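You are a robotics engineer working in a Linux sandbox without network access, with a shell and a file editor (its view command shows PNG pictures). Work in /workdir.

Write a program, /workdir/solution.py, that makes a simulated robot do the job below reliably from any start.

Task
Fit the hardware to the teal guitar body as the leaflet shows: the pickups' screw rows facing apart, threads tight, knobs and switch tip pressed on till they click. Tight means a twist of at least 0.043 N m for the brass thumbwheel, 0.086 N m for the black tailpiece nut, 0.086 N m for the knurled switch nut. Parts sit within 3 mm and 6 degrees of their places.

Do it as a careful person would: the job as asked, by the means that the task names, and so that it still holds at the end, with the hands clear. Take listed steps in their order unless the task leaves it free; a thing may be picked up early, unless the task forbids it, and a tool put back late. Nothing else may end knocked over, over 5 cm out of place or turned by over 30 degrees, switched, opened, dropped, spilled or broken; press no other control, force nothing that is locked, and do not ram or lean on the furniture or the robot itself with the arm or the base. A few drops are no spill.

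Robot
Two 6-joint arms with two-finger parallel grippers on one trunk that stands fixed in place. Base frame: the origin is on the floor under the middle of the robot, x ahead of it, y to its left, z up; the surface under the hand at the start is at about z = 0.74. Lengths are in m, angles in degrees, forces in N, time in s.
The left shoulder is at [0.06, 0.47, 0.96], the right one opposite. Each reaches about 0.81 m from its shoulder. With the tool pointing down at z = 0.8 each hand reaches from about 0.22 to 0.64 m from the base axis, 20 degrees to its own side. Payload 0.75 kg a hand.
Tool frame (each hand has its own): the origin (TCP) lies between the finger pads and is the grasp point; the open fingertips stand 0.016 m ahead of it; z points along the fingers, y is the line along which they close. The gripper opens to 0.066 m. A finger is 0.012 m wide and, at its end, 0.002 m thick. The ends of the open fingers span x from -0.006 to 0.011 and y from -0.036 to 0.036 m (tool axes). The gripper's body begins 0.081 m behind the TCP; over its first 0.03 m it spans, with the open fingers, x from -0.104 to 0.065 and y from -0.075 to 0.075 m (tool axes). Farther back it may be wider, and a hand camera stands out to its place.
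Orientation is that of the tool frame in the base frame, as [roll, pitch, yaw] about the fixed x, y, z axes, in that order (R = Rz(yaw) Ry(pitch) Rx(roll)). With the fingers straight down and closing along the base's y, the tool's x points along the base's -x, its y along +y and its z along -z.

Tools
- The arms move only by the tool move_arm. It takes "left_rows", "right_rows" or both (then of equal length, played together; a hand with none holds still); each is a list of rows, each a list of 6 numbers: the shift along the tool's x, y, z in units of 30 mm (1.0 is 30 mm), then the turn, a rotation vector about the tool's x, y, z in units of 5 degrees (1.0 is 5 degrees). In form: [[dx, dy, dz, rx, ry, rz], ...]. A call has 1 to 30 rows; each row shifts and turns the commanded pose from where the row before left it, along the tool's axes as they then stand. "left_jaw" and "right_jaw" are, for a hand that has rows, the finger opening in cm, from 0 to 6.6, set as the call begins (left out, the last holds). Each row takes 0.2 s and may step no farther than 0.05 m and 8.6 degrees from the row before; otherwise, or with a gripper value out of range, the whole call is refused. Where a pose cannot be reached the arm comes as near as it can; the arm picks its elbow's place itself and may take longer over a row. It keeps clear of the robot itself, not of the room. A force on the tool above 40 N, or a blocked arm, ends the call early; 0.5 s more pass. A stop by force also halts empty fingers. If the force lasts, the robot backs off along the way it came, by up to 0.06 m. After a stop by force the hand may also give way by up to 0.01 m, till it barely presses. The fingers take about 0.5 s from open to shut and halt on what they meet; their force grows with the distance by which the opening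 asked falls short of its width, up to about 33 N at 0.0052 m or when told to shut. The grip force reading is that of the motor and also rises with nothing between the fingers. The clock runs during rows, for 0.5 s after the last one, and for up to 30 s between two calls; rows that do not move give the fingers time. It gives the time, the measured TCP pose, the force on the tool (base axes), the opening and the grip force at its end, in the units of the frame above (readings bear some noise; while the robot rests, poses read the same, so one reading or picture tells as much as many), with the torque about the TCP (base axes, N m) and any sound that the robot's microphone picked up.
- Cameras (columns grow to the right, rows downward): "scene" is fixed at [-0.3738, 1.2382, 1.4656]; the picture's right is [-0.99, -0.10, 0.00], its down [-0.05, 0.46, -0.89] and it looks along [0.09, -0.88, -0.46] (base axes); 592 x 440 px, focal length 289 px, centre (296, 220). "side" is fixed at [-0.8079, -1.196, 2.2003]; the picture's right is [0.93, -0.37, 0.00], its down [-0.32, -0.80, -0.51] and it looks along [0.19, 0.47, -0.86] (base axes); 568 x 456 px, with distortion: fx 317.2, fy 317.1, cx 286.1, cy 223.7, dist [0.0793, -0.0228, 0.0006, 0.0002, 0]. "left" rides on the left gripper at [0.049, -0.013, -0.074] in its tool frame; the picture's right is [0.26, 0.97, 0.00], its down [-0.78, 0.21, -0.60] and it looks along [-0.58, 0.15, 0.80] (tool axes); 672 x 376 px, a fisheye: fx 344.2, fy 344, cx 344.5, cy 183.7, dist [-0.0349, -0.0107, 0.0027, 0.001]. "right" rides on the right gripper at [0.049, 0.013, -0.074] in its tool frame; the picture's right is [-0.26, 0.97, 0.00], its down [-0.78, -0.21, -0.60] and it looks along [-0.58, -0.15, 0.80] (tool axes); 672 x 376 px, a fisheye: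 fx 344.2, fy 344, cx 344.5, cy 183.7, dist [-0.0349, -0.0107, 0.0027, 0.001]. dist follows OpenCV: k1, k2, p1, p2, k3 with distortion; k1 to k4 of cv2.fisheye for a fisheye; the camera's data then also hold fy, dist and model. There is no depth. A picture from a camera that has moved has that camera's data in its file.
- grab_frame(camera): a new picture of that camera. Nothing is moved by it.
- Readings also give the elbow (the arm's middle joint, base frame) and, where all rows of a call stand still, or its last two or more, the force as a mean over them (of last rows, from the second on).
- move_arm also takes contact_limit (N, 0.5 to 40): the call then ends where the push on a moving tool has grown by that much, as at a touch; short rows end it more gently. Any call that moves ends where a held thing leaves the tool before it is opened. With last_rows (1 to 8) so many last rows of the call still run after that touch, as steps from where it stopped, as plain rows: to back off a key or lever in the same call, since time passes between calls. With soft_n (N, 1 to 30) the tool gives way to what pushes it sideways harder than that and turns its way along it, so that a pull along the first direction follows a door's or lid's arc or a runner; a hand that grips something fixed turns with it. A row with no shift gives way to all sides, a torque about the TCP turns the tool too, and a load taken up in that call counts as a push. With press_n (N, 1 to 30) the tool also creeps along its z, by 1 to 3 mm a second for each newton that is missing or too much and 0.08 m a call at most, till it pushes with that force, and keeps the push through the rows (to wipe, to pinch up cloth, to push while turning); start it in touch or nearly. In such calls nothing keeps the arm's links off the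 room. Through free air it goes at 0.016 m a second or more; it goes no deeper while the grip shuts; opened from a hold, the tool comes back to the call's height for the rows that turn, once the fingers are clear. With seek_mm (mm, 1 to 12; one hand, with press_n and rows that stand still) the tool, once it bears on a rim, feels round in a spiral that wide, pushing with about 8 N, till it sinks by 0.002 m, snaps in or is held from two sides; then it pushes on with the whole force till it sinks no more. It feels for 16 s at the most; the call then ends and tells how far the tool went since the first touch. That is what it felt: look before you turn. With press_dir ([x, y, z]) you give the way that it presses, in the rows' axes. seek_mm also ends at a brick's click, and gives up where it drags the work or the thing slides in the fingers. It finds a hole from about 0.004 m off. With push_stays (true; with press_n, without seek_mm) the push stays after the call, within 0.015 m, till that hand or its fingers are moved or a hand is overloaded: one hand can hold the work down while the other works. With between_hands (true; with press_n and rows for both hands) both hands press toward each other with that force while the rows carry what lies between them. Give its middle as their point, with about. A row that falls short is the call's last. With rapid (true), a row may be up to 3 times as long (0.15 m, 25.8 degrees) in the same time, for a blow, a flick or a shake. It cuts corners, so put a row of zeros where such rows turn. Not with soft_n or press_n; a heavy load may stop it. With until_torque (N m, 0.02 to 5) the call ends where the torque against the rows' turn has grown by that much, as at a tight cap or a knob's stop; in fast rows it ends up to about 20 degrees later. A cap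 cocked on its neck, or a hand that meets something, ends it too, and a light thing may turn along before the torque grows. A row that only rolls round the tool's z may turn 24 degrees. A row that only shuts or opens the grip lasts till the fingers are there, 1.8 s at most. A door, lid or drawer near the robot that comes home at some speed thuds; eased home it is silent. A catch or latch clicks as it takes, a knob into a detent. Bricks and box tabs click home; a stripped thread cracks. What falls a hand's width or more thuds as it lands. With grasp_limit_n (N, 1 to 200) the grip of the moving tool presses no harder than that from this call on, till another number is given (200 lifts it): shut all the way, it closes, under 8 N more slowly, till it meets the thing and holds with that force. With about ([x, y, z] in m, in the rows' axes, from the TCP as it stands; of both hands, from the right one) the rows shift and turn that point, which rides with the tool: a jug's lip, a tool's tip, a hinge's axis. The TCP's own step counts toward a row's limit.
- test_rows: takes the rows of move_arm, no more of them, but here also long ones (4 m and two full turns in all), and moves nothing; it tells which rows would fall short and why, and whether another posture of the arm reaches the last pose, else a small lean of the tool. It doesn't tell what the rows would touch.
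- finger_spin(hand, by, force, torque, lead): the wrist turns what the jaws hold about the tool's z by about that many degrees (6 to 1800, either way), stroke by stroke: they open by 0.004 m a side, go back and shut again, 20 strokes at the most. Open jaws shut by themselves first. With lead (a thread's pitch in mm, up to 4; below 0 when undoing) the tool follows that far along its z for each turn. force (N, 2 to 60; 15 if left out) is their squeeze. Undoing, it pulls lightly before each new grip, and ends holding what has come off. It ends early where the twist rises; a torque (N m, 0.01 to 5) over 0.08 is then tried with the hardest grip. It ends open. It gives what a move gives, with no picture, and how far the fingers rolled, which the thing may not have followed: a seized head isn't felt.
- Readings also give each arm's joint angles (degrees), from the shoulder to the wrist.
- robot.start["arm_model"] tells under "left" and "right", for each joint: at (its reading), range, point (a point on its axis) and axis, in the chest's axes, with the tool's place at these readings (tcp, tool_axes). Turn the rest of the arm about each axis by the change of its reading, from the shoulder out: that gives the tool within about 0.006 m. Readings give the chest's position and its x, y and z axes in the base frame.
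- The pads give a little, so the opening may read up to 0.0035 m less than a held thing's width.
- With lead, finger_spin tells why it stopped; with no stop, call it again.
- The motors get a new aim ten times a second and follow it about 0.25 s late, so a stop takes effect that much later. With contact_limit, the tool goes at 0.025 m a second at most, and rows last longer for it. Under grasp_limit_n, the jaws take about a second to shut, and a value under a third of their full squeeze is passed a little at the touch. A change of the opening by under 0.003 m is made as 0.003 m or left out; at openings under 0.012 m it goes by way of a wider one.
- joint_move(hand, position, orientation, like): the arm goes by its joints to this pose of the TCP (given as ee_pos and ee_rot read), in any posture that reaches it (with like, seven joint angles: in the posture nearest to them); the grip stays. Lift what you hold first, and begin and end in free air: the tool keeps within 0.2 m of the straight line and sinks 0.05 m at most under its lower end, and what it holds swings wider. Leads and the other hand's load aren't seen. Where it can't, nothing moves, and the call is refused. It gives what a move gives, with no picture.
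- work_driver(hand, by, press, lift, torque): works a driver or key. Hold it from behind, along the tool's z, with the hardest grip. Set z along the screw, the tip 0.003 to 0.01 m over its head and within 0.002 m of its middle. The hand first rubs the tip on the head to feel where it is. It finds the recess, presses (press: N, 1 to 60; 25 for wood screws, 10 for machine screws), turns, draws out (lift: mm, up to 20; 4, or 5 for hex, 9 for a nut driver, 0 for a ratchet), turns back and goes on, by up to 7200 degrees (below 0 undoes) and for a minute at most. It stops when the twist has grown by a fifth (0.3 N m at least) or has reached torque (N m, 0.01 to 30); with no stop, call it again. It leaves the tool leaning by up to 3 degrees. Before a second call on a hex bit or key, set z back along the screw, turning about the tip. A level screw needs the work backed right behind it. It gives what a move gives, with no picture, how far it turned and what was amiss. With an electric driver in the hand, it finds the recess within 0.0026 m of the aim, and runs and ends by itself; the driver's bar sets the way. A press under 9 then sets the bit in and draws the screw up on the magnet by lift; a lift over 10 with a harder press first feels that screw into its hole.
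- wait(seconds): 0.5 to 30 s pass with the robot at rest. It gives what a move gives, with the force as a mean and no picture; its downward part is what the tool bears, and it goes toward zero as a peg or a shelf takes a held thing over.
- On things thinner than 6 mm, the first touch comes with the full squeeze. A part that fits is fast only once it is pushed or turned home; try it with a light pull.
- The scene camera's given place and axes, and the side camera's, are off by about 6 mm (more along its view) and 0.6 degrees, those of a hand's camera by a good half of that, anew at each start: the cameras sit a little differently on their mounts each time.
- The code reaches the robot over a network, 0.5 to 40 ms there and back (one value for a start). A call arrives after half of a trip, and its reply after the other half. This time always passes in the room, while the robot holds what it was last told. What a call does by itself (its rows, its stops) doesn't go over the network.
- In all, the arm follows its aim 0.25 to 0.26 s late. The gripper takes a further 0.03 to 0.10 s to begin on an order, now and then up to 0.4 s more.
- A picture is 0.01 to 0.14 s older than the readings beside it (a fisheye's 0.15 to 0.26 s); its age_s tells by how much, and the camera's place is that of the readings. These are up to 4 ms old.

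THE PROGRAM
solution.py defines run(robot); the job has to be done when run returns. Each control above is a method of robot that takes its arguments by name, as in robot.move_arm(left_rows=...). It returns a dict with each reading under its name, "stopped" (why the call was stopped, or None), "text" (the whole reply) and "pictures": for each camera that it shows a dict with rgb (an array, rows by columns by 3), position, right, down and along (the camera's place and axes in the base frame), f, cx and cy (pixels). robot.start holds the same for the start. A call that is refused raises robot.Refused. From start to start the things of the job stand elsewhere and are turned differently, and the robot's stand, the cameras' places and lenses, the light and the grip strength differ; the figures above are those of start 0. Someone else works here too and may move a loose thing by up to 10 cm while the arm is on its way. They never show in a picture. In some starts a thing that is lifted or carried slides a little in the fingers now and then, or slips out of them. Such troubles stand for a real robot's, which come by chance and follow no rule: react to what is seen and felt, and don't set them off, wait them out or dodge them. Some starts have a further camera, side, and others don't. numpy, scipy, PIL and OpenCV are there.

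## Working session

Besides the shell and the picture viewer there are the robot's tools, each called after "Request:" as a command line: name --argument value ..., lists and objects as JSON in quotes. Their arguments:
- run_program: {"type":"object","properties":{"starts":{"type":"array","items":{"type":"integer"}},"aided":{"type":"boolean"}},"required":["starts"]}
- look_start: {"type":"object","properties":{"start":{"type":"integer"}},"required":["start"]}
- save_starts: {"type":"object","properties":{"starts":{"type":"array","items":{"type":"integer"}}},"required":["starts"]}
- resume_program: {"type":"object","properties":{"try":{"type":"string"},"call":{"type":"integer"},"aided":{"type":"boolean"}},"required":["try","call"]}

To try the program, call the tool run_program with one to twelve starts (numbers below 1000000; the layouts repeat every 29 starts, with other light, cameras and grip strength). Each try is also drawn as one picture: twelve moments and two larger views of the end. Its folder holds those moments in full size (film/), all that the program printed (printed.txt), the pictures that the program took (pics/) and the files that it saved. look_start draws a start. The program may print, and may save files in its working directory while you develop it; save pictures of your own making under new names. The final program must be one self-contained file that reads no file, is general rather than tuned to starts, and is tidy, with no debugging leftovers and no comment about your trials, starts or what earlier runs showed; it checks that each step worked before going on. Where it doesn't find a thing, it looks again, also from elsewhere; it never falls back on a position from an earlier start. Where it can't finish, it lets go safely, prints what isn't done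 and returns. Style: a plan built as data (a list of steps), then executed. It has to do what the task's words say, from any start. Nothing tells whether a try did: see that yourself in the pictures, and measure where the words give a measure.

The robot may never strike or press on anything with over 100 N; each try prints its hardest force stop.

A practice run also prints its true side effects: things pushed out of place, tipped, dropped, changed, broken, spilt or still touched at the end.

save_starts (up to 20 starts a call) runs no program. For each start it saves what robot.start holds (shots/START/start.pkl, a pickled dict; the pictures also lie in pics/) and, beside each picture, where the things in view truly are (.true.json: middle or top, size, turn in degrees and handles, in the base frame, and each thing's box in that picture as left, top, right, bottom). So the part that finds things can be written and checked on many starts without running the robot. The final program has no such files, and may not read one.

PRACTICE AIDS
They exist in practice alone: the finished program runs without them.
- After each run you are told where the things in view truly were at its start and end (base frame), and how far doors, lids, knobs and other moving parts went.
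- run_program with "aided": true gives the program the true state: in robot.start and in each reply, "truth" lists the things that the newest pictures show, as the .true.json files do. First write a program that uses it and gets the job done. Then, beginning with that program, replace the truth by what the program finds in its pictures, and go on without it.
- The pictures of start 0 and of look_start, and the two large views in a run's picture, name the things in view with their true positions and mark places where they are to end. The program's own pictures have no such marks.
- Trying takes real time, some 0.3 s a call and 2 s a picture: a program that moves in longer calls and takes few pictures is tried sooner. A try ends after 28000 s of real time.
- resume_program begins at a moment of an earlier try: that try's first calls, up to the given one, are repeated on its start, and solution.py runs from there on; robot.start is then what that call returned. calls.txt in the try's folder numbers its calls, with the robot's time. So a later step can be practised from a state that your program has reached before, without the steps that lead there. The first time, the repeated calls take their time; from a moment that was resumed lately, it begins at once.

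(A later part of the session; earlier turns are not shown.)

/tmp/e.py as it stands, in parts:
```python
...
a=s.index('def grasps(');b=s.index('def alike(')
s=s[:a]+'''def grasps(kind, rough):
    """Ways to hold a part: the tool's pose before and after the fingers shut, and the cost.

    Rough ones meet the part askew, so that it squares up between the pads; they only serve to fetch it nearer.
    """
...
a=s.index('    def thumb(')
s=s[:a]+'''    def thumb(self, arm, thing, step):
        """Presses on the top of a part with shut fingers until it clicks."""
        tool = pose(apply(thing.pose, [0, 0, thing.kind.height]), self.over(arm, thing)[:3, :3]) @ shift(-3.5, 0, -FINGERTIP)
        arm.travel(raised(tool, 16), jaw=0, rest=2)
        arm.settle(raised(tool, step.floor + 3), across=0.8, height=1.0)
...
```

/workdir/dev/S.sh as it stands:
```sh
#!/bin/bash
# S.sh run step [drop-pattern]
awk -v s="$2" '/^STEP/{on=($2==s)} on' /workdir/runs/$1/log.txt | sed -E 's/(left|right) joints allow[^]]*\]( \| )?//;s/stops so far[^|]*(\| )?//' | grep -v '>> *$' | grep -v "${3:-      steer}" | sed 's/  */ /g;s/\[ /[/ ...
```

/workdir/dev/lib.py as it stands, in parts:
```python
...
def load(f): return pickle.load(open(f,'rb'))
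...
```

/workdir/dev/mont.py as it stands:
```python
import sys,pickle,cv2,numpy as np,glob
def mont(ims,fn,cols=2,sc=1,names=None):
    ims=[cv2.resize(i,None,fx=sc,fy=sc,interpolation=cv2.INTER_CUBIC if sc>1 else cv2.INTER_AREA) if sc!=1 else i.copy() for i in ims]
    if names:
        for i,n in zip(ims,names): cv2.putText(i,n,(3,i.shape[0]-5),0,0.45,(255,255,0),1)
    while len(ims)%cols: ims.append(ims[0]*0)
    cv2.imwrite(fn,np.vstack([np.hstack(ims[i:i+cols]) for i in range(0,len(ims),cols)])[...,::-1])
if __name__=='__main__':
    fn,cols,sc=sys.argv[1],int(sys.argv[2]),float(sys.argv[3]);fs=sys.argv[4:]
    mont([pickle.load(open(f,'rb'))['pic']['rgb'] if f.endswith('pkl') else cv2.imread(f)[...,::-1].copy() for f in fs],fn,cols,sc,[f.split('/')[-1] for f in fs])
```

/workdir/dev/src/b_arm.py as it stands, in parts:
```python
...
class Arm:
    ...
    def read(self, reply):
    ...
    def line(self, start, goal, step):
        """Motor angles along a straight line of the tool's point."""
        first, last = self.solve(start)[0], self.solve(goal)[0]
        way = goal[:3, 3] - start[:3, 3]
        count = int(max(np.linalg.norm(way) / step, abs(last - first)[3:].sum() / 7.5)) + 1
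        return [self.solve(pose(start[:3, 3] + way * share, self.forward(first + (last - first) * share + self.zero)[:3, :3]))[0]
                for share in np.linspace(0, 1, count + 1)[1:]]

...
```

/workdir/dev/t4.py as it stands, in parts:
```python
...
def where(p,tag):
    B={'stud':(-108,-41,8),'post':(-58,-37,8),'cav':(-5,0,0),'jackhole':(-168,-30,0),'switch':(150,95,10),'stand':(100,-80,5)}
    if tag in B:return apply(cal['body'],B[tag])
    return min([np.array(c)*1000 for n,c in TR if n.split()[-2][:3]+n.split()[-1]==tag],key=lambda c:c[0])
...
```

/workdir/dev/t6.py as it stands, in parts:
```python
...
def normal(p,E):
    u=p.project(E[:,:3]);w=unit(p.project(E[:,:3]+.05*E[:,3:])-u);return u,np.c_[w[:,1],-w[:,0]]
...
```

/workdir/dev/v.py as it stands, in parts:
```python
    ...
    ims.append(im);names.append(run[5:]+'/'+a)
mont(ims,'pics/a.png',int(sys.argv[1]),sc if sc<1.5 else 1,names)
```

```bash
cd /workdir && cat > /tmp/m.py <<'E'
exec(open('/workdir/dev/lib.py').read())
import re,collections
M=load('runs/030_start117/map.pk')
print(collections.Counter(re.sub(r'[-\d.]+','N',m[3])[:230] for m in M).most_common(12))
import matplotlib
E
python3 /tmp/m.py
```

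```text
[('every row is in reach', 697), ("right hand would fall short: row N (row N: the arm would meet the robot's body; short by N m and N degrees; no clear posture reaches the last pose from here; it does with the tool turned by [N, N, N] degrees about the base axes)", 115), ("right hand would fall short: row N (row N: the arm would meet the robot's body; short by N m and N degrees; no clear posture reaches the last pose from here)", 54), ("left hand would fall short: row N (row N: the arm would meet the robot's body; short by N m and N degrees; no clear posture reaches the last pose from here; it does with the tool turned by [N, N, N] degrees about the base axes)", 36), ("left hand would fall short: row N (row N: the arm would meet the robot's body; short by N m and N degrees; no clear posture reaches the last pose from here)", 25), ("right hand would fall short: row N, N (row N: the arm would meet the robot's body; short by N m and N degrees; no clear posture reaches the last pose from here)", 9), ("right hand would fall short: row N, N (row N: the arm would meet the robot's body; short by N m and N degrees; no clear posture reaches the last pose from here; it does with the tool turned by [N, N, N] degrees about the base axes", 7), ("left hand would fall short: row N, N (row N: the arm would meet the robot's body; short by N m and N degrees; no clear posture reaches the last pose from here)", 4), ("left hand would fall short: row N, N (row N: the arm would meet the robot's body; short by N m and N degrees; no clear posture reaches the last pose from here; it does with the tool turned by [N, N, N] degrees about the base axes)", 2), ("left hand would fall short: row N (row N: the arm would meet the robot's body; short by N m and N degrees; another posture of the arm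 reaches the last pose)", 1)]Traceback (most recent call last):
  File "/tmp/m.py", line 5, in <module>
    import matplotlib
ModuleNotFoundError: No module named 'matplotlib'
```

```bash
cd /workdir && cat > /tmp/m.py <<'E'
exec(open('/workdir/dev/lib.py').read())
import re
M=load('runs/030_start117/map.pk')
T=np.array([m[1] if m[0]=='right' else np.diag([1,-1,1,1.])@m[1]@np.diag([1,-1,1,1.]) for m in M]);B=np.array(['short' in m[3] for m in M])
def pt(v):return T[:,:3,:3]@np.array(v,float)+T[:,:3,3]
ims=[]
for name,v in(('wrist',[0,0,-200]),('mid',[0,0,-120]),('cam',[49,13,-74]),('back',[-80,0,-100])):
    P=pt(v);row=[]
    for ax in(1,2):
        im=np.full((330,800 if ax==1 else 400,3),255,np.uint8)
        for x in range(100,400,50):cv2.line(im,(0,400-x),(800,400-x),(220,220,220));cv2.putText(im,str(x),(0,400-x),0,.4,(0,0,0))
        for p,b in zip(P,B):cv2.circle(im,(int(p[1]+600 if ax==1 else p[2]-740),int(400-p[0])),2,(0,0,255) if b else (0,160,0),-1)
        cv2.putText(im,name+' xyz'[ax+1],(50,15),0,.5,(0,0,0));row.append(im)
    ims.append(np.hstack(row))
cv2.imwrite('pics/a.png',np.vstack(ims))
E
python3 /tmp/m.py
```

```text
(no output)
```

View /workdir/pics/a.png

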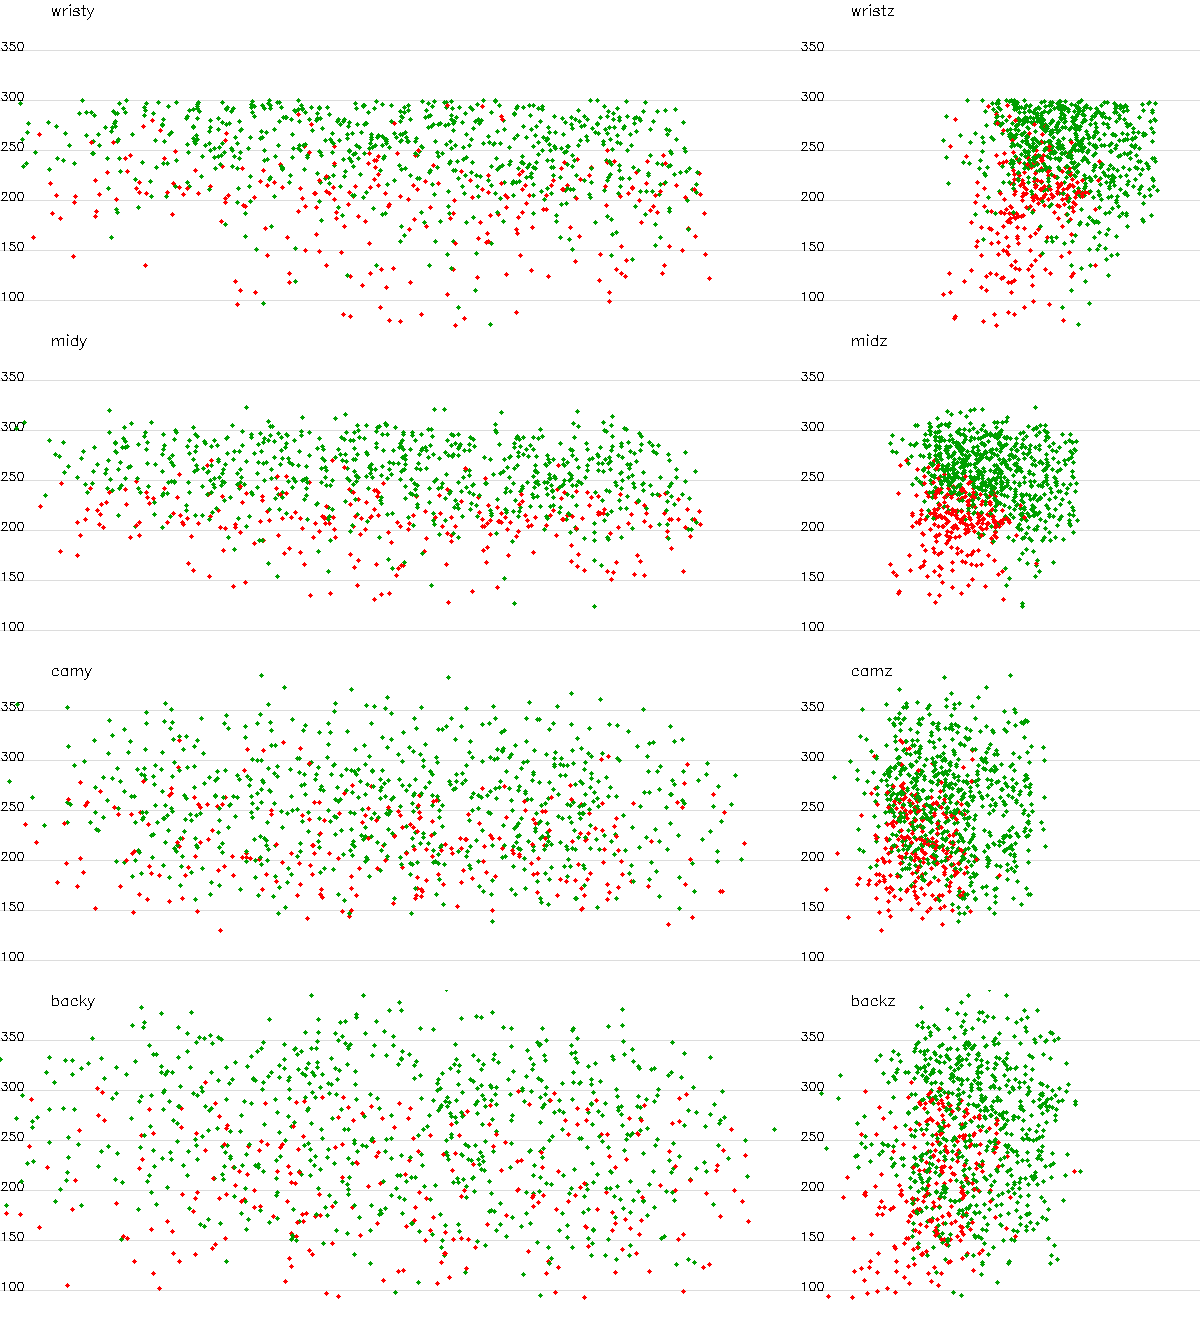

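```bash
cd /workdir && cat > /tmp/m2.py <<'E'
exec(open('/workdir/dev/lib.py').read())
from scipy.optimize import minimize
M=load('runs/030_start117/map.pk')
T=np.array([m[1] if m[0]=='right' else np.diag([1,-1,1,1.])@m[1]@np.diag([1,-1,1,1.]) for m in M]);B=np.array(['short' in m[3] for m in M])
def clear(p,T):
    S=p[2:].reshape(-1,4);P=T[:,:3,:3]@S[:,:3].T+T[:,:3,3:]
    dx,dz=P[:,0]-p[0],P[:,2]-p[1]
    return (np.hypot(np.maximum(dx,0),np.maximum(dz,0))+np.minimum(np.maximum(dx,dz),0)-S[:,3]).min(1)
rng=np.random.default_rng(0)
for n in(1,2,3,4):
    best=None
    for k in range(12):
        p=np.r_[170,800,np.c_[rng.normal(0,30,n),rng.normal(0,10,n),rng.uniform(-200,-20,n),rng.uniform(40,90,n)].ravel()]
        r=minimize(lambda p:np.logaddexp(0,np.where(B,1,-1)*clear(p,T)/2).sum(),p,method='BFGS')
        if best is None or r.fun<best.fun:best=r
    c=clear(best.x,T);print(n,round(best.fun),((c<0)!=B).sum(),best.x.round(),'worst blocked',np.sort(c[B])[-5:].round(),'worst free',np.sort(c[~B])[:5].round())
E
python3 /tmp/m2.py
```

```text
1 423 85 [170. 852.  -2.   2. -85.  70.] worst blocked [29. 31. 32. 32. 39.] worst free [-30. -27. -22. -20. -17.]
2 253 71 [ 161.  837.    2.    3.  -67.   74.  -94.    1. -122.   34.] worst blocked [15. 16. 16. 17. 28.] worst free [-22. -21. -16. -16. -14.]
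3 110 36 [ 144.  834.    3.   28.  -69.   76.    2.  -32.  -51.   66. -101.   -5. -129.   44.] worst blocked [ 7.  7. 11. 14. 30.] worst free [-9. -7. -7. -5. -4.]
4 86 28 [ 140.  825.    3.  -30.  -48.   73. -104.   -7. -125.   49.    2.   35.  -94.   77.    0.   31.  -46.   72.] worst blocked [ 7.  7.  9. 11. 32.] worst free [-5. -4. -3. -3. -2.]
```

```bash
cd /workdir && dev/S.sh 029_start142 1 | head -80
```

```text
STEP 1 neck pickup t200
 leg left last cost 1.1 lean 6 t200 #114 gap 66.0 ff 0 F [-18. 15. -1.] 
 inspect p41 pickup [-0.9 -0.4 1.2 -0.2 0. 0.1] 92/192

TROUBLE the pickup is not where it was t209 #117 gap 66.0 ff 0 F [-0. -1. 5.] 
 body [0.91 0.6 0.25 -0.02 0.02 0.03] 3 3
 spot pickup 0.46 0.33L 0.14L 0.13L 0.12L 0.07
 body [-0. 0. 0. 0. 0. -0.] 0 0
 body [-0. 0. 0. 0. 0. -0.] 0 0
 body [-0. 0. 0. 0. 0. -0.] 0 0
 body [-0. 0. 0. 0. 0. -0.] 0 0
 identify pickup 0 0.68 [306.77 520.08 740.] 34.085305674238384 [43, 44, 45, 46]
 leg left last cost 1.1 lean 6 t237 #130 gap 66.0 ff 0 F [11. 3. -3.] 
 inspect p47 pickup [-0.6 0.6 -0.3 -0.2 0. 0.6] 92/192

TROUBLE the pickup is not where it was t242 #132 gap 66.0 ff 0 F [1. 0. 5.] 
 body [1.35 0.32 0.33 -0.02 0.03 0.17] 3 3
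 spot pickup 0.34L 0.32 0.15L 0.15L 0.11L 0.08L
 body [-0. 0. 0. 0. 0. -0.] 0 0
 spot pickup 0.28 0.24L 0.15L 0.15L 0.08 0.07L
 body [-0. 0. 0. 0. 0. -0.] 0 0
 spot pickup 0.26 0.18L 0.14L 0.13L 0.13LB 0.12LB
 body [0.91 1.46 1.8 0.02 0.07 0.33] 143 147
 spot pickup 0.26 0.19L 0.17L 0.13LB 0.12LB 0.10LB
 body [-0.13 0.29 -1.47 -0. 0.06 0.01] 67 71
 spot pickup 0.26 0.19L 0.18LB 0.17L 0.13L 0.12LB
 body [-0.29 -2.02 0.22 0.01 0.08 -0.02] 184 186
 spot pickup 0.26 0.20L 0.18L 0.15L 0.10LB 0.09LB
 body [0.3 0.34 -0.31 0.02 -0.05 0.01] 167 172
 spot pickup 0.26 0.19L 0.19L 0.15L 0.11L 0.10LB
 spot control panel 0.82 0.14 0.11 0.09 0.07 0.04
 spot pickguard 0.70 0.38 0.28 0.25 0.21 0.20
 spot tailpiece 0.81 0.10 0.07 0.06 0.05 0.05
 spot pickup ring 0.83 0.80 0.07 0.06 0.05 0.04
 spot bridge 0.80 0.19 0.17 0.16 0.16 0.15
 spot pickup 0.29 0.11 0.08 0.05 0.03 0.01
 spot switch plate 0.92 0.15 0.05 0.04
 spot output jack 0.55 0.08 0.08 0.08 0.06 0.05
 spot thumbwheel 0.87 0.59 0.19
 spot switch nut 0.84 0.32 0.10 0.10 0.10 0.09
 spot tailpiece nut 0.77 0.64 0.24 0.14 0.09 0.07
 spot switch tip 0.79L 0.31 0.21 0.20L 0.12L 0.09L
 spot knob 0.77 0.77 0.76 0.61 0.22 0.20
 spot pickup 0.27 0.20L 0.17L 0.14L 0.13L 0.09L
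 body [-0. 0. 0. 0. 0. 0.] 0 0
 body [-0. 0. 0. 0. 0. 0.] 0 0
 body [-0. 0. 0. 0. 0. 0.] 0 0
 body [-0. 0. 0. 0. 0. 0.] 0 0
 identify pickup 0 0.69 [306.08 519.69 740.] 34.197232324094635 [72, 73, 74, 75]
 leg left last cost 1.2 lean 6 t375 #193 gap 66.0 ff 0 F [8. 2. -5.] 
 inspect p76 pickup [-0.2 0.2 2.2 0.3 -0.1 -0.3] 151/192
 #198 >> stopped in row 4 (left hand): the force on the tool passed its limit at 47 N (the readings are from after the stop)
 at [-1.78 2.98 -8.3 -1.15 -0.71 0.31] t389 #199 gap 54.1 ff 0 F [-5. -1. 0.] 

TROUBLE the fingers did not get around the pickup t389 #199 gap 54.1 ff 0 F [-5. -1. 0.] 
 body [-0. 0. 0. 0. 0. 0.] 0 0
 spot pickup 0.56 0.28L 0.14L 0.13L 0.10L 0.10L
 body [0.66 2.17 0.34 -0.02 0.03 -0.29] 15 15
 body [0. 0. 0. 0. 0. 0.] 0 0
 body [-1.52 -1.17 0.44 -0.05 0.04 0.14] 47 47
 body [0. 0. 0. 0. 0. -0.] 0 0
 identify pickup 0 0.71 [311.56 465.75 740.] 27.65538407644734 [78, 79, 80, 81]
 leg left last cost 1.1 lean 6 t416 #212 gap 66.0 ff 0 F [10. 1. -4.] 
 inspect p82 pickup [-1. 1.2 0.8 0.4 -0. -0.3] 153/192
 at [-0.06 0.56 0.08 -0.17 0.18 -0.48] t434 #220 gap 54.1 ff 0 F [-7. 2. -0.] 
 shut [-0.78 1.08 -0.3 -0.1 0.11 -0.39] t436 #221 gap 37.3 ff 27 F [-4. 2. -0.] 
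 body [-0.03 -1.25 -1.5 0.12 -0.02 0.17] 88 92
 in hand p83 pickup [0.4 -0. 0.5 -0.1 1.8 -0.6] 103/164
 over [0.05 -0.17 13.66 -0.01 0.16 -0.09] t446 #227 gap 37.3 ff 27 F [-14. 16. -2.] 
 in [-0.62 1.46 7.94 0.17 0.04 0.19] t448 #229 gap 37.3 ff 27 F [9. -9. 1.] 
 down [1.06 0.78 2.52 -0.02 0.15 -0.02] t451 #232 gap 37.3 ff 27 F [-17. 19. 0.] 
 body [0.43 0.33 0.02 -0.03 0.01 0.07] 72 74
 released p84 pickup [0.9 0.7 -1.5 2.1 0.5 0.3] 122/192
 truth [([-8.0, 1.0, 0.0], [-12, 12], 90.0, 0), ([86.0, 1.0, 0.0], [-12, 12], -90.0, 0)]
== saved 1 call 237
```

```bash
cd /workdir && cat dev/v.py; python3 dev/v.py 2 1 029_start142 41 47 76 77; grep -E '^#(19[3-9]|200) ' runs/029_start142/trace.txt | sed -E 's/  */ /g;s/\[ /[/g;s/ \]/]/g' | cut -c1-300
```

```text
from lib import *
import os
key=lambda k:k.name if not k.righted else key(k.righted[0])+'L'
KINDS_={key(k):k for k in [*globals().copy().values(),*sum(ATTITUDES.values(),[])] if isinstance(k,Kind)}
# v.py cols scale run n n n ; scale>=2 crops around the fitted thing
ims=[];names=[];sc=float(sys.argv[2])
for a in sys.argv[3:]:
    if not a.isdigit():run='runs/'+a;continue
    f=glob.glob('%s/%03d[lr].pkl'%(run,int(a)))[0];p=getpic(f);E=None;X=apply(p.tool,[0,0,12])
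    for g in glob.glob('%s/%03d_*.fit'%(run,int(a))):
        n,T,p.arm.base=load(g);p.place();E=np.vstack([e[:,:3] for l,e in KINDS_[n].edges(T,p)])[::2];X=apply(T,[0,0,KINDS_[n].height/2])
    if sc>=1.5:im=crop(p,X,int(180/sc),sc,E)
    else:im=dots(p,E,im=p.d['pic']['rgb'].copy()) if E is not None else p.d['pic']['rgb'].copy()
    ims.append(im);names.append(run[5:]+'/'+a)
mont(ims,'pics/a.png',int(sys.argv[1]),sc if sc<1.5 else 1,names)
#195 l 32 66.0 {} from [-10.05 -0.67 134.07 1.91 57.53 143.93] to [-7.41 2.16 138.94 -6.48 45.82 -55.97] q [-7.49 1.59 138.92 -6.18 46.28 -56.27] felt [-7.46 1.65 139.04 -6.24 46.06 -56.31] new [-7.37 1.64 139.04 -6.33 46.07 -56.09] xyz [307.64 514.56 828.91] F [1. 0. 6.]
#197 l 4 54.0 {} from [-7.37 1.64 139.04 -6.33 46.07 -56.09] to [-5.1 10.59 138.46 -8.58 37.36 -51.44] q [-5.43 11.07 138.83 -8.56 37.55 -51.71] felt [-5.25 11.28 138.26 -8.62 37.39 -51.76] new [-5.24 10.9 138.36 -8.65 37.37 -51.53] xyz [315.14 507.51 785.47] F [-8. 1. 6.]
#199 l 4 None {} from [-5.24 10.9 138.36 -8.65 37.37 -51.53] to [-5.72 13.07 140.26 -9.67 33.31 -50.81] q [-5.42 11.52 139.52 -9.15 34.86 -51.33] felt [-5.49 11.3 139.1 -9.19 35.11 -51.33] new [-5.49 11.3 139.1 -9.19 35.11 -51.33] xyz [317.69 507.27 781.17] F [-5. -1. 0.]
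```

View /workdir/pics/a.png

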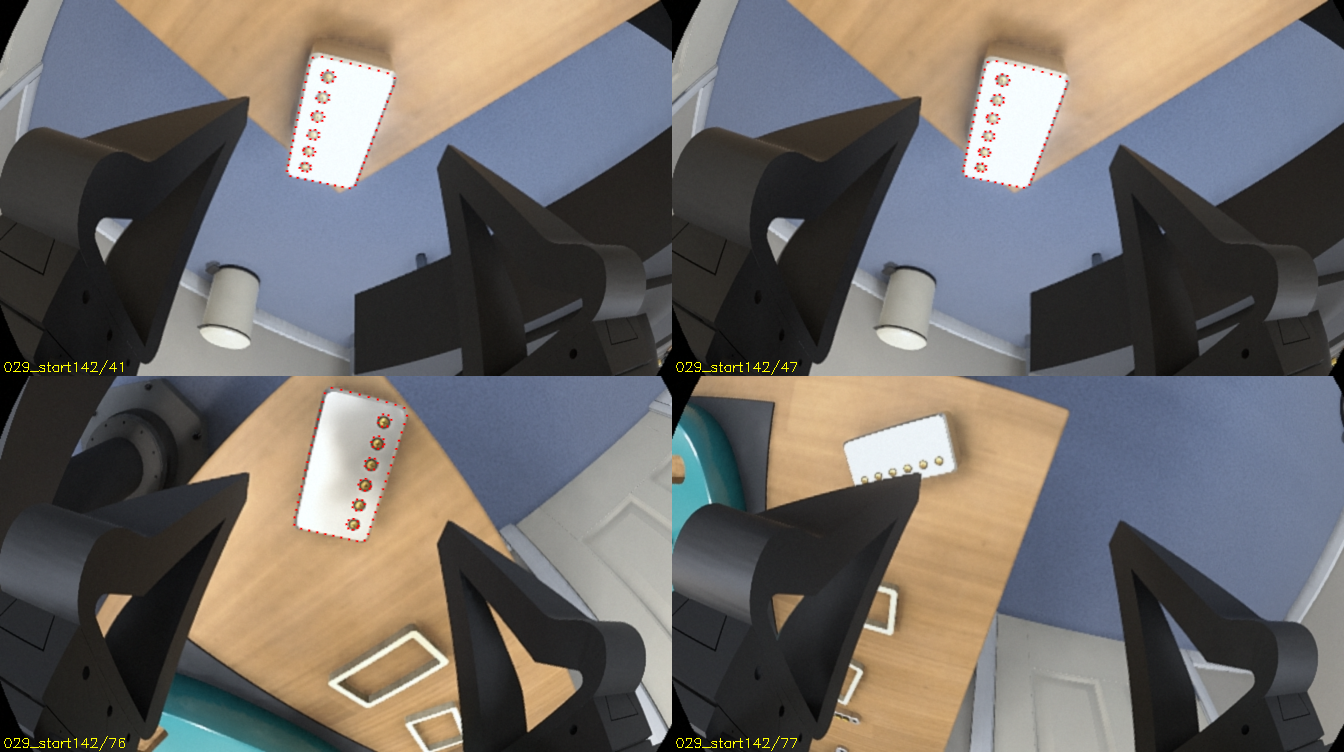

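```bash
cd /workdir; ls; wc -l dev/src/*; cat dev/src/a_geom.py dev/src/b_arm.py
```

```text
dev
pics
runs
shots
solution.py
start0
    92 dev/src/a_geom.py
   263 dev/src/b_arm.py
   230 dev/src/c_vision.py
   126 dev/src/d_body.py
   160 dev/src/e_parts.py
   110 dev/src/f_search.py
   188 dev/src/g_plan.py
   244 dev/src/h_shop.py
   197 dev/src/i_hands.py
   257 dev/src/j_fit.py
    56 dev/src/k_plan.py
  1923 total
"""Fits the hardware to the teal guitar body in the order of the leaflet.

Lengths are in millimetres, angles in degrees, poses are 4x4 matrices.
"""
import contextlib
import functools
import itertools
from dataclasses import dataclass

import cv2
import numpy as np
from scipy import ndimage
from scipy.optimize import least_squares
from scipy.spatial.transform import Rotation

TABLE = 740.0
UP = np.array([0.0, 0.0, 1.0])


class Trouble(Exception):
    """A step did not work out; it may on another try."""


class Hopeless(Exception):
    """The job cannot be finished."""


# ---------------------------------------------------------------- poses

def pose(point=(0, 0, 0), axes=np.eye(3)):
    result = np.eye(4)
    result[:3, :3], result[:3, 3] = axes, point
    return result


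def shift(x=0.0, y=0.0, z=0.0):
    return pose((x, y, z))


def turn(x=0.0, y=0.0, z=0.0):
    return pose(axes=cv2.Rodrigues(np.radians(np.array([x, y, z], float)))[0])


def nudge(six):
    return shift(*six[:3]) @ turn(*six[3:])


def inverse(a):
    return pose(-a[:3, :3].T @ a[:3, 3], a[:3, :3].T)


def offset(a, b):
    """Shift and rotation vector that lead from a to b, in the axes of a."""
    step = inverse(a) @ b
    return np.r_[step[:3, 3], Rotation.from_matrix(step[:3, :3]).as_rotvec(degrees=True)]


def apply(a, points):
    return np.asarray(points, float) @ a[:3, :3].T + a[:3, 3]


def unit(v):
    return v / (np.linalg.norm(v, axis=-1, keepdims=True) + 1e-12)


def bearing(v):
    return np.degrees(np.arctan2(v[1], v[0]))


def wrap(angle, period=360.0):
    return (angle + period / 2) % period - period / 2


def apart(a, b):
    """Horizontal distance between two poses."""
    return np.hypot(*(a[:2, 3] - b[:2, 3]))


def tilt(a):
    return np.degrees(np.arccos(np.clip(a[2, 2], -1, 1)))


def raised(a, height):
    return shift(z=height) @ a


def tool_pose(point, heading, lean=0.0, toward=None):
    """Fingers down, camera looking along heading, the tips swung by lean toward a bearing."""
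    toward = heading if toward is None else toward
    return shift(*point) @ turn(z=toward) @ turn(y=-lean) @ turn(z=heading - toward) @ turn(y=180)


# ---------------------------------------------------------------- arms

JOINT_RANGE = np.array([[-100, 100], [-95, 68], [15, 172], [-100, 100], [18, 120], [-165, 165]])
UPPER_ARM, FOREARM, HAND = np.array([59.55, 0.0, 300.0]), 300.0, 199.8
GIVE = np.array([0.32, 0.53, 0.32, 0.6, 0.82, 0.74])    # degrees per N m
REACH = 596.0
TRUNK = np.array([215.0, 260.0])    # the wrists stay outside this much of x and y
FINGERTIP = 16.0
OPEN = 66.0
CRUISE = 836.0


class Arm:
    """One arm: its kinematics, its calibration and its soft, sticky joints."""

    def __init__(self, robot, name):
        self.robot, self.name = robot, name
        self.side = -1 if name == "left" else 1
        self.shoulder = np.array([60.0, -470.0 * self.side, 960.0])
        self.zero = np.zeros(6)
        self.base = np.zeros(3)
        self.tint = np.ones(3)
        along = unit(np.array([-0.578, -0.154 * self.side, 0.801]))
        right = unit(np.array([-0.2588 * self.side, 0.9659, 0.0]))
        down = unit(np.cross(along, right))
        self.mount = pose((49, 13 * self.side, -74), np.c_[np.cross(down, along), down, along])
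        self.clicked = False
        self.read(robot.start)
        self.sense = np.zeros(6)
        self.aim = self.felt_aim()

    def links(self, q):
        upper = shift(*self.shoulder) @ turn(z=self.side * q[0]) @ turn(y=q[1])
        fore = upper @ shift(*UPPER_ARM) @ turn(y=q[2])
        wrist = fore @ shift(z=FOREARM) @ turn(z=self.side * q[3])
        return upper, fore, wrist, wrist @ turn(y=q[4]) @ turn(z=self.side * q[5]) @ shift(z=HAND)

    def forward(self, q):
        return self.links(q)[3]

    def backward(self, tool):
        """Joint angles for a pose or an array of poses, and the distance from shoulder to wrist that it needs."""
        wrist = tool[..., :3, 3] - HAND * tool[..., :3, 2] - self.shoulder
        span, upper = np.linalg.norm(wrist, axis=-1), np.linalg.norm(UPPER_ARM)
        bend = np.arccos(np.clip((span ** 2 - upper ** 2 - FOREARM ** 2) / (2 * upper * FOREARM), -1, 0.9995))
        swing = np.arctan2(wrist[..., 1], wrist[..., 0])
        rise = np.arccos(wrist[..., 2] / span) - np.arctan2(FOREARM * np.sin(bend), upper + FOREARM * np.cos(bend))
        kink = np.arctan2(UPPER_ARM[0], UPPER_ARM[2])
        across = np.stack([-np.sin(swing), np.cos(swing), 0 * swing], -1)
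        ahead = np.stack([np.cos(swing) * np.sin(rise + bend), np.sin(swing) * np.sin(rise + bend), np.cos(rise + bend)], -1)
        rest = np.stack([np.cross(across, ahead), across, ahead], -2) @ tool[..., :3, :3]
        angles = [self.side * swing, rise - kink, bend + kink, self.side * np.arctan2(rest[..., 1, 2], rest[..., 0, 2]),
                  np.arccos(np.clip(rest[..., 2, 2], -1, 1)), self.side * np.arctan2(rest[..., 2, 1], -rest[..., 2, 0])]
        return np.degrees(np.stack(angles, -1)), span

    def solve(self, tool):
        """Motor angles that truly put the tool at a pose."""
        q, span = self.backward(shift(*-self.base) @ tool)
        return q - self.zero, span

    def effort(self, tools, headroom=25):
        """How awkward each of an array of poses is; infinite where the arm cannot work."""
        q, span = self.solve(tools)
        span = np.maximum(span, self.solve(raised(tools, headroom))[1])
        lean = np.degrees(np.arccos(np.clip(-tools[..., 2, 2], -1, 1)))
        cost = (lean / 20) ** 2 + (np.maximum(span - 565, 0) / 20) ** 2 + 0.6 * (q[..., 5] / 160) ** 2
        able = (span < REACH) & (lean < 52) & (q > JOINT_RANGE[:, 0]).all(-1) & (q < JOINT_RANGE[:, 1]).all(-1)
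        off_trunk = (abs(tools[..., :2, 3] - HAND * tools[..., :2, 2]) > TRUNK).any(-1)
        return np.where(able & off_trunk, cost, np.inf)

    def correct(self, joints, reading):
        return shift(*self.base) @ self.forward(joints + self.zero) @ inverse(self.forward(joints)) @ reading

    def read(self, reply):
        self.reply = reply
        axes = Rotation.from_euler("xyz", reply[self.name + "_ee_rot"], degrees=True).as_matrix()
        self.reading = pose(np.array(reply[self.name + "_ee_pos"]) * 1000, axes)
        self.joints = np.delete(np.array(reply[self.name + "_joint angles"], float), 2)
        finer = self.backward(self.reading)[0]
        if abs(finer - self.joints).max() < 0.25:
            self.joints = (finer + self.joints) / 2
        self.gap = reply[self.name + "_finger_gap"] * 1000
        self.clicked |= any(sound in reply.get("text", "") for sound in ("snap", "click"))
        return reply

    @property
    def tool(self):
        return self.correct(self.joints, self.reading)

    @property
    def push(self):
        return self.reply[self.name + "_contact_force"][2]

    def slopes(self, q):
        """Shift and turn of the tool, in the base's axes, for a degree of each joint."""
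        upper, fore, wrist, tool = self.links(q)
        axes = np.array([self.side * UP, upper[:3, 1], fore[:3, 1], self.side * wrist[:3, 2], wrist[:3, 1], self.side * tool[:3, 2]])
        pivots = np.array([link[:3, 3] for link in (upper, upper, fore, wrist, wrist, wrist)])
        return np.c_[np.radians(np.cross(axes, tool[:3, 3] - pivots)), axes].T

    def weight(self, q):
        """The torque that the arm's weight puts on each joint."""
        upper, fore, wrist, tool = self.links(q)
        masses = [(0.8, apply(upper, UPPER_ARM * 0.65)), (0.75, apply(fore, [0, 0, 165])), (1.1, apply(tool, [0, 0, -110]))]
        load = np.zeros(6)
        for joint, link, axis in ((1, upper, upper[:3, 1]), (2, fore, fore[:3, 1]), (3, wrist, self.side * wrist[:3, 2]),
                                  (4, wrist, wrist[:3, 1])):
            lever = sum(mass * (centre - link[:3, 3]) for mass, centre in masses[min(joint - 1, 2):])
            load[joint] = 0.00981 * (axis[1] * lever[0] - axis[0] * lever[1])
        return load

    def slack(self, q):
        """How far each joint sags under the arm's weight, and how far it sticks."""
        load = self.weight(q)
        return load * [0, 0.16, 0.085, 0.4, 0.2, 0], [0.19, 0.36, 0.47, 0.17, 0.22, 0.2] + abs(load) * [0, 0.088, 0, 0, 0, 0]

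    def torques(self):
        """What each motor gives beyond holding the arm up."""
        force = np.array(self.reply.get(self.name + "_mean force", self.reply[self.name + "_contact_force"]))
        moment = self.reply[self.name + "_moment"] - np.cross(HAND / 1000 * self.reading[:3, 2], force)
        torques = -np.r_[np.degrees(force) / 1000, moment] @ self.slopes(self.joints)
        return torques + self.weight(self.joints) * [0, 0.076, 0.041, 0, 0, 0]

    def felt_aim(self):
        return self.joints - self.slack(self.joints)[0] + self.torques() * GIVE

    def play(self, rows, **options):
        try:
            return self.read(self.robot.move_arm(**{self.name + "_rows": rows}, **options))["stopped"]
        except self.robot.Refused as refusal:
            return f"refused: {refusal}"

    def rows(self, first, last):
        """The rows that lead from one set of joint aims to another."""
        step, swing = offset(self.forward(first), self.forward(last)), abs(last - first)
        if swing[5] < 23 and not swing[:5].any() or max(np.linalg.norm(step[:3]) / 48, np.linalg.norm(step[3:]) / 8.5, swing.max() / 12) < 1:
            return [(step / [30, 30, 30, 5, 5, 5]).round(7).tolist()]
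        return self.rows(first, (first + last) / 2) + self.rows((first + last) / 2, last)

    def send(self, aims, jaw=None, free=True, **options):
        """Plays a list of joint aims; returns the reason if the robot stopped early."""
        rows, start = [], self.joints
        for aim in aims:
            rows += self.rows(self.aim, aim)
            self.sense = np.where(abs(aim - self.aim) > 0.01, np.sign(aim - self.aim), self.sense)
            self.aim = aim
        if jaw is not None:
            options[self.name + "_jaw"] = float(np.clip(jaw, 0, OPEN)) / 10
        for first in range(0, len(rows), 30):
            stopped = self.play(rows[first:first + 30], **options)
            if stopped:
                self.anchor()
                return stopped
        sag, stick = self.slack(self.joints)
        lead, moved = self.aim + sag - self.joints, self.joints - start
        if free:
            slid = (moved * self.sense > 0.25) & (lead * self.sense > 0)
            lead = np.clip(np.where(slid, (lead + self.sense * stick) / 2, lead), -stick, stick)
        self.aim = self.joints - sag + lead + [0.12, 0.15, 0.5, 0.3, 0.35, 0.1] * (self.torques() * GIVE - lead)
        return None

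    def anchor(self):
        """Rests a moment and finds the motors' aims anew from their torques."""
        self.play([[0] * 6] * 3)
        self.aim = self.felt_aim()

    def bear(self, force, rows=6):
        """Pushes straight down with a force, without letting the hand tip; 0 lets up again."""
        sag, stick = self.slack(self.joints)
        torques = -force * np.degrees(self.slopes(self.joints)[2]) / 1000
        goal = self.joints - sag + torques * GIVE + np.clip(torques, -1, 1) * stick
        return self.send(list(np.linspace(self.aim, goal, rows + 1)[1:]), free=False)

    def follow(self, path, jaw=None, rest=0, **options):
        """Leads the joints along a list of motor angles, making up for sag and stiction."""
        last, aims = self.joints, [self.aim]
        for q in path:
            sag, stick = self.slack(q)
            held = np.clip(aims[-1], q - sag - stick, q - sag + stick)
            aim = np.where(abs(q - last) > 0.03, q - sag + np.sign(q - last) * stick, held)
            aim[2] = max(aim[2], 13.0)
            aims.append(aim)
            last = q
        return self.send(aims[1:] + aims[-1:] * rest, jaw, **options)

    def shifted(self, way):
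        return self.backward(shift(*way) @ self.forward(self.aim))[0]

    def steer(self, way, rows=2, **options):
        """A fine move. The command is only shifted, never turned, since the robot takes turns in coarse steps."""
        slopes, (sag, stick) = self.slopes(self.joints), self.slack(self.joints)
        lead, shares = self.aim + sag - self.joints, np.linalg.pinv(slopes, 1e-4)[:, :3]

        def misfit(command):
            beyond = np.outer([1, -1], lead + shares @ command) - stick
            outcome = slopes @ ([0.06, -0.06] @ np.logaddexp(0, beyond / 0.06))
            return np.r_[(outcome - np.r_[way, 0, 0, 0]) * [1, 1, 0.45, 0.4, 0.4, 0.4], 0.02 * (command - way)]

        outward = np.r_[unit((self.reading[:3, 3] - self.shoulder)[:2]), 0]
        starts = [way + across * outward + down * UP for across in (-2, 2) for down in (0, 8 * np.sign(way[2]))]
        command = min((least_squares(misfit, start, max_nfev=12) for start in starts), key=lambda result: result.cost).x
        return self.send([self.shifted(command * (row + 1) / rows) for row in range(rows)], **options)

    def line(self, start, goal, step):
        """Motor angles along a straight line of the tool's point."""
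        first, last = self.solve(start)[0], self.solve(goal)[0]
        way = goal[:3, 3] - start[:3, 3]
        count = int(max(np.linalg.norm(way) / step, abs(last - first)[3:].sum() / 7.5)) + 1
        return [self.solve(pose(start[:3, 3] + way * share, self.forward(first + (last - first) * share + self.zero)[:3, :3]))[0]
                for share in np.linspace(0, 1, count + 1)[1:]]

    def move(self, *goals, step=20.0, **options):
        poses = [self.tool, *goals]
        return self.follow([q for a, b in zip(poses, poses[1:]) for q in self.line(a, b, step)], **options)

    def miss(self, goal):
        return goal[:3, 3] - self.tool[:3, 3]

    def settle(self, goal, across=0.4, height=1.5, tries=4):
        """Steers until the tool's point is at a pose within the given margins, unless something is in the way below."""
        lost = 0.0
        for _ in range(tries):
            way = self.miss(goal)
            if np.hypot(*way[:2]) < across and abs(way[2]) < height or lost > 11:
                break
            if self.steer(way, rows=max(2, int(np.linalg.norm(way) / 3))):
                break
            log('      steer', -self.miss(goal).round(2))  # dev
            lost = lost - self.miss(goal)[2] if self.miss(goal)[2] < 0.6 * min(way[2], -2) else 0.0

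    def within_reach(self, tool):
        """The same point, with the tool leaning more if the wrist could not get there."""
        toward = bearing(tool[:3, 3] - self.shoulder)
        swing = turn(z=toward) @ turn(y=-1) @ turn(z=-toward)
        for _ in range(50):
            if self.solve(tool)[1] < REACH:
                break
            tool = pose(tool[:3, 3], (swing @ tool)[:3, :3])
        return tool

    def travel(self, goal, hang=FINGERTIP, **options):
        """Up, across and down to a pose; hang is how far the fingers or their load reach below the tool's point."""
        here, level = self.tool, CRUISE + hang
        via = [self.within_reach(raised(a, level - a[2, 3])) for a in (here, goal) if a[2, 3] < level - 3]
        path = [q for a, b in zip([here] + via, via + [goal]) for q in self.line(a, b, 14 if apart(a, b) < 5 else 32)]
        stopped = self.follow(path, **options)
        if stopped:
            raise Trouble(f"the {self.name} arm was stopped on its way: {stopped}")

    def park(self):
        spot = tool_pose((300, -430 * self.side, 930), 0)
        if apart(self.tool, spot) > 15:
            self.travel(spot)

    def set_jaw(self, gap, rows=2, **options):
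        self.send([self.aim] * rows, gap, **options)

    def roll(self, angle, wait, pace=22, **options):
        """Turns the last joint alone by pace a row, after some rows at rest that give the fingers time."""
        angles = np.linspace(self.aim[5], angle, int(abs(angle - self.aim[5]) / pace) + 2)[1:]
        return self.send([self.aim] * wait + [np.r_[self.aim[:5], each] for each in angles], **options)
```

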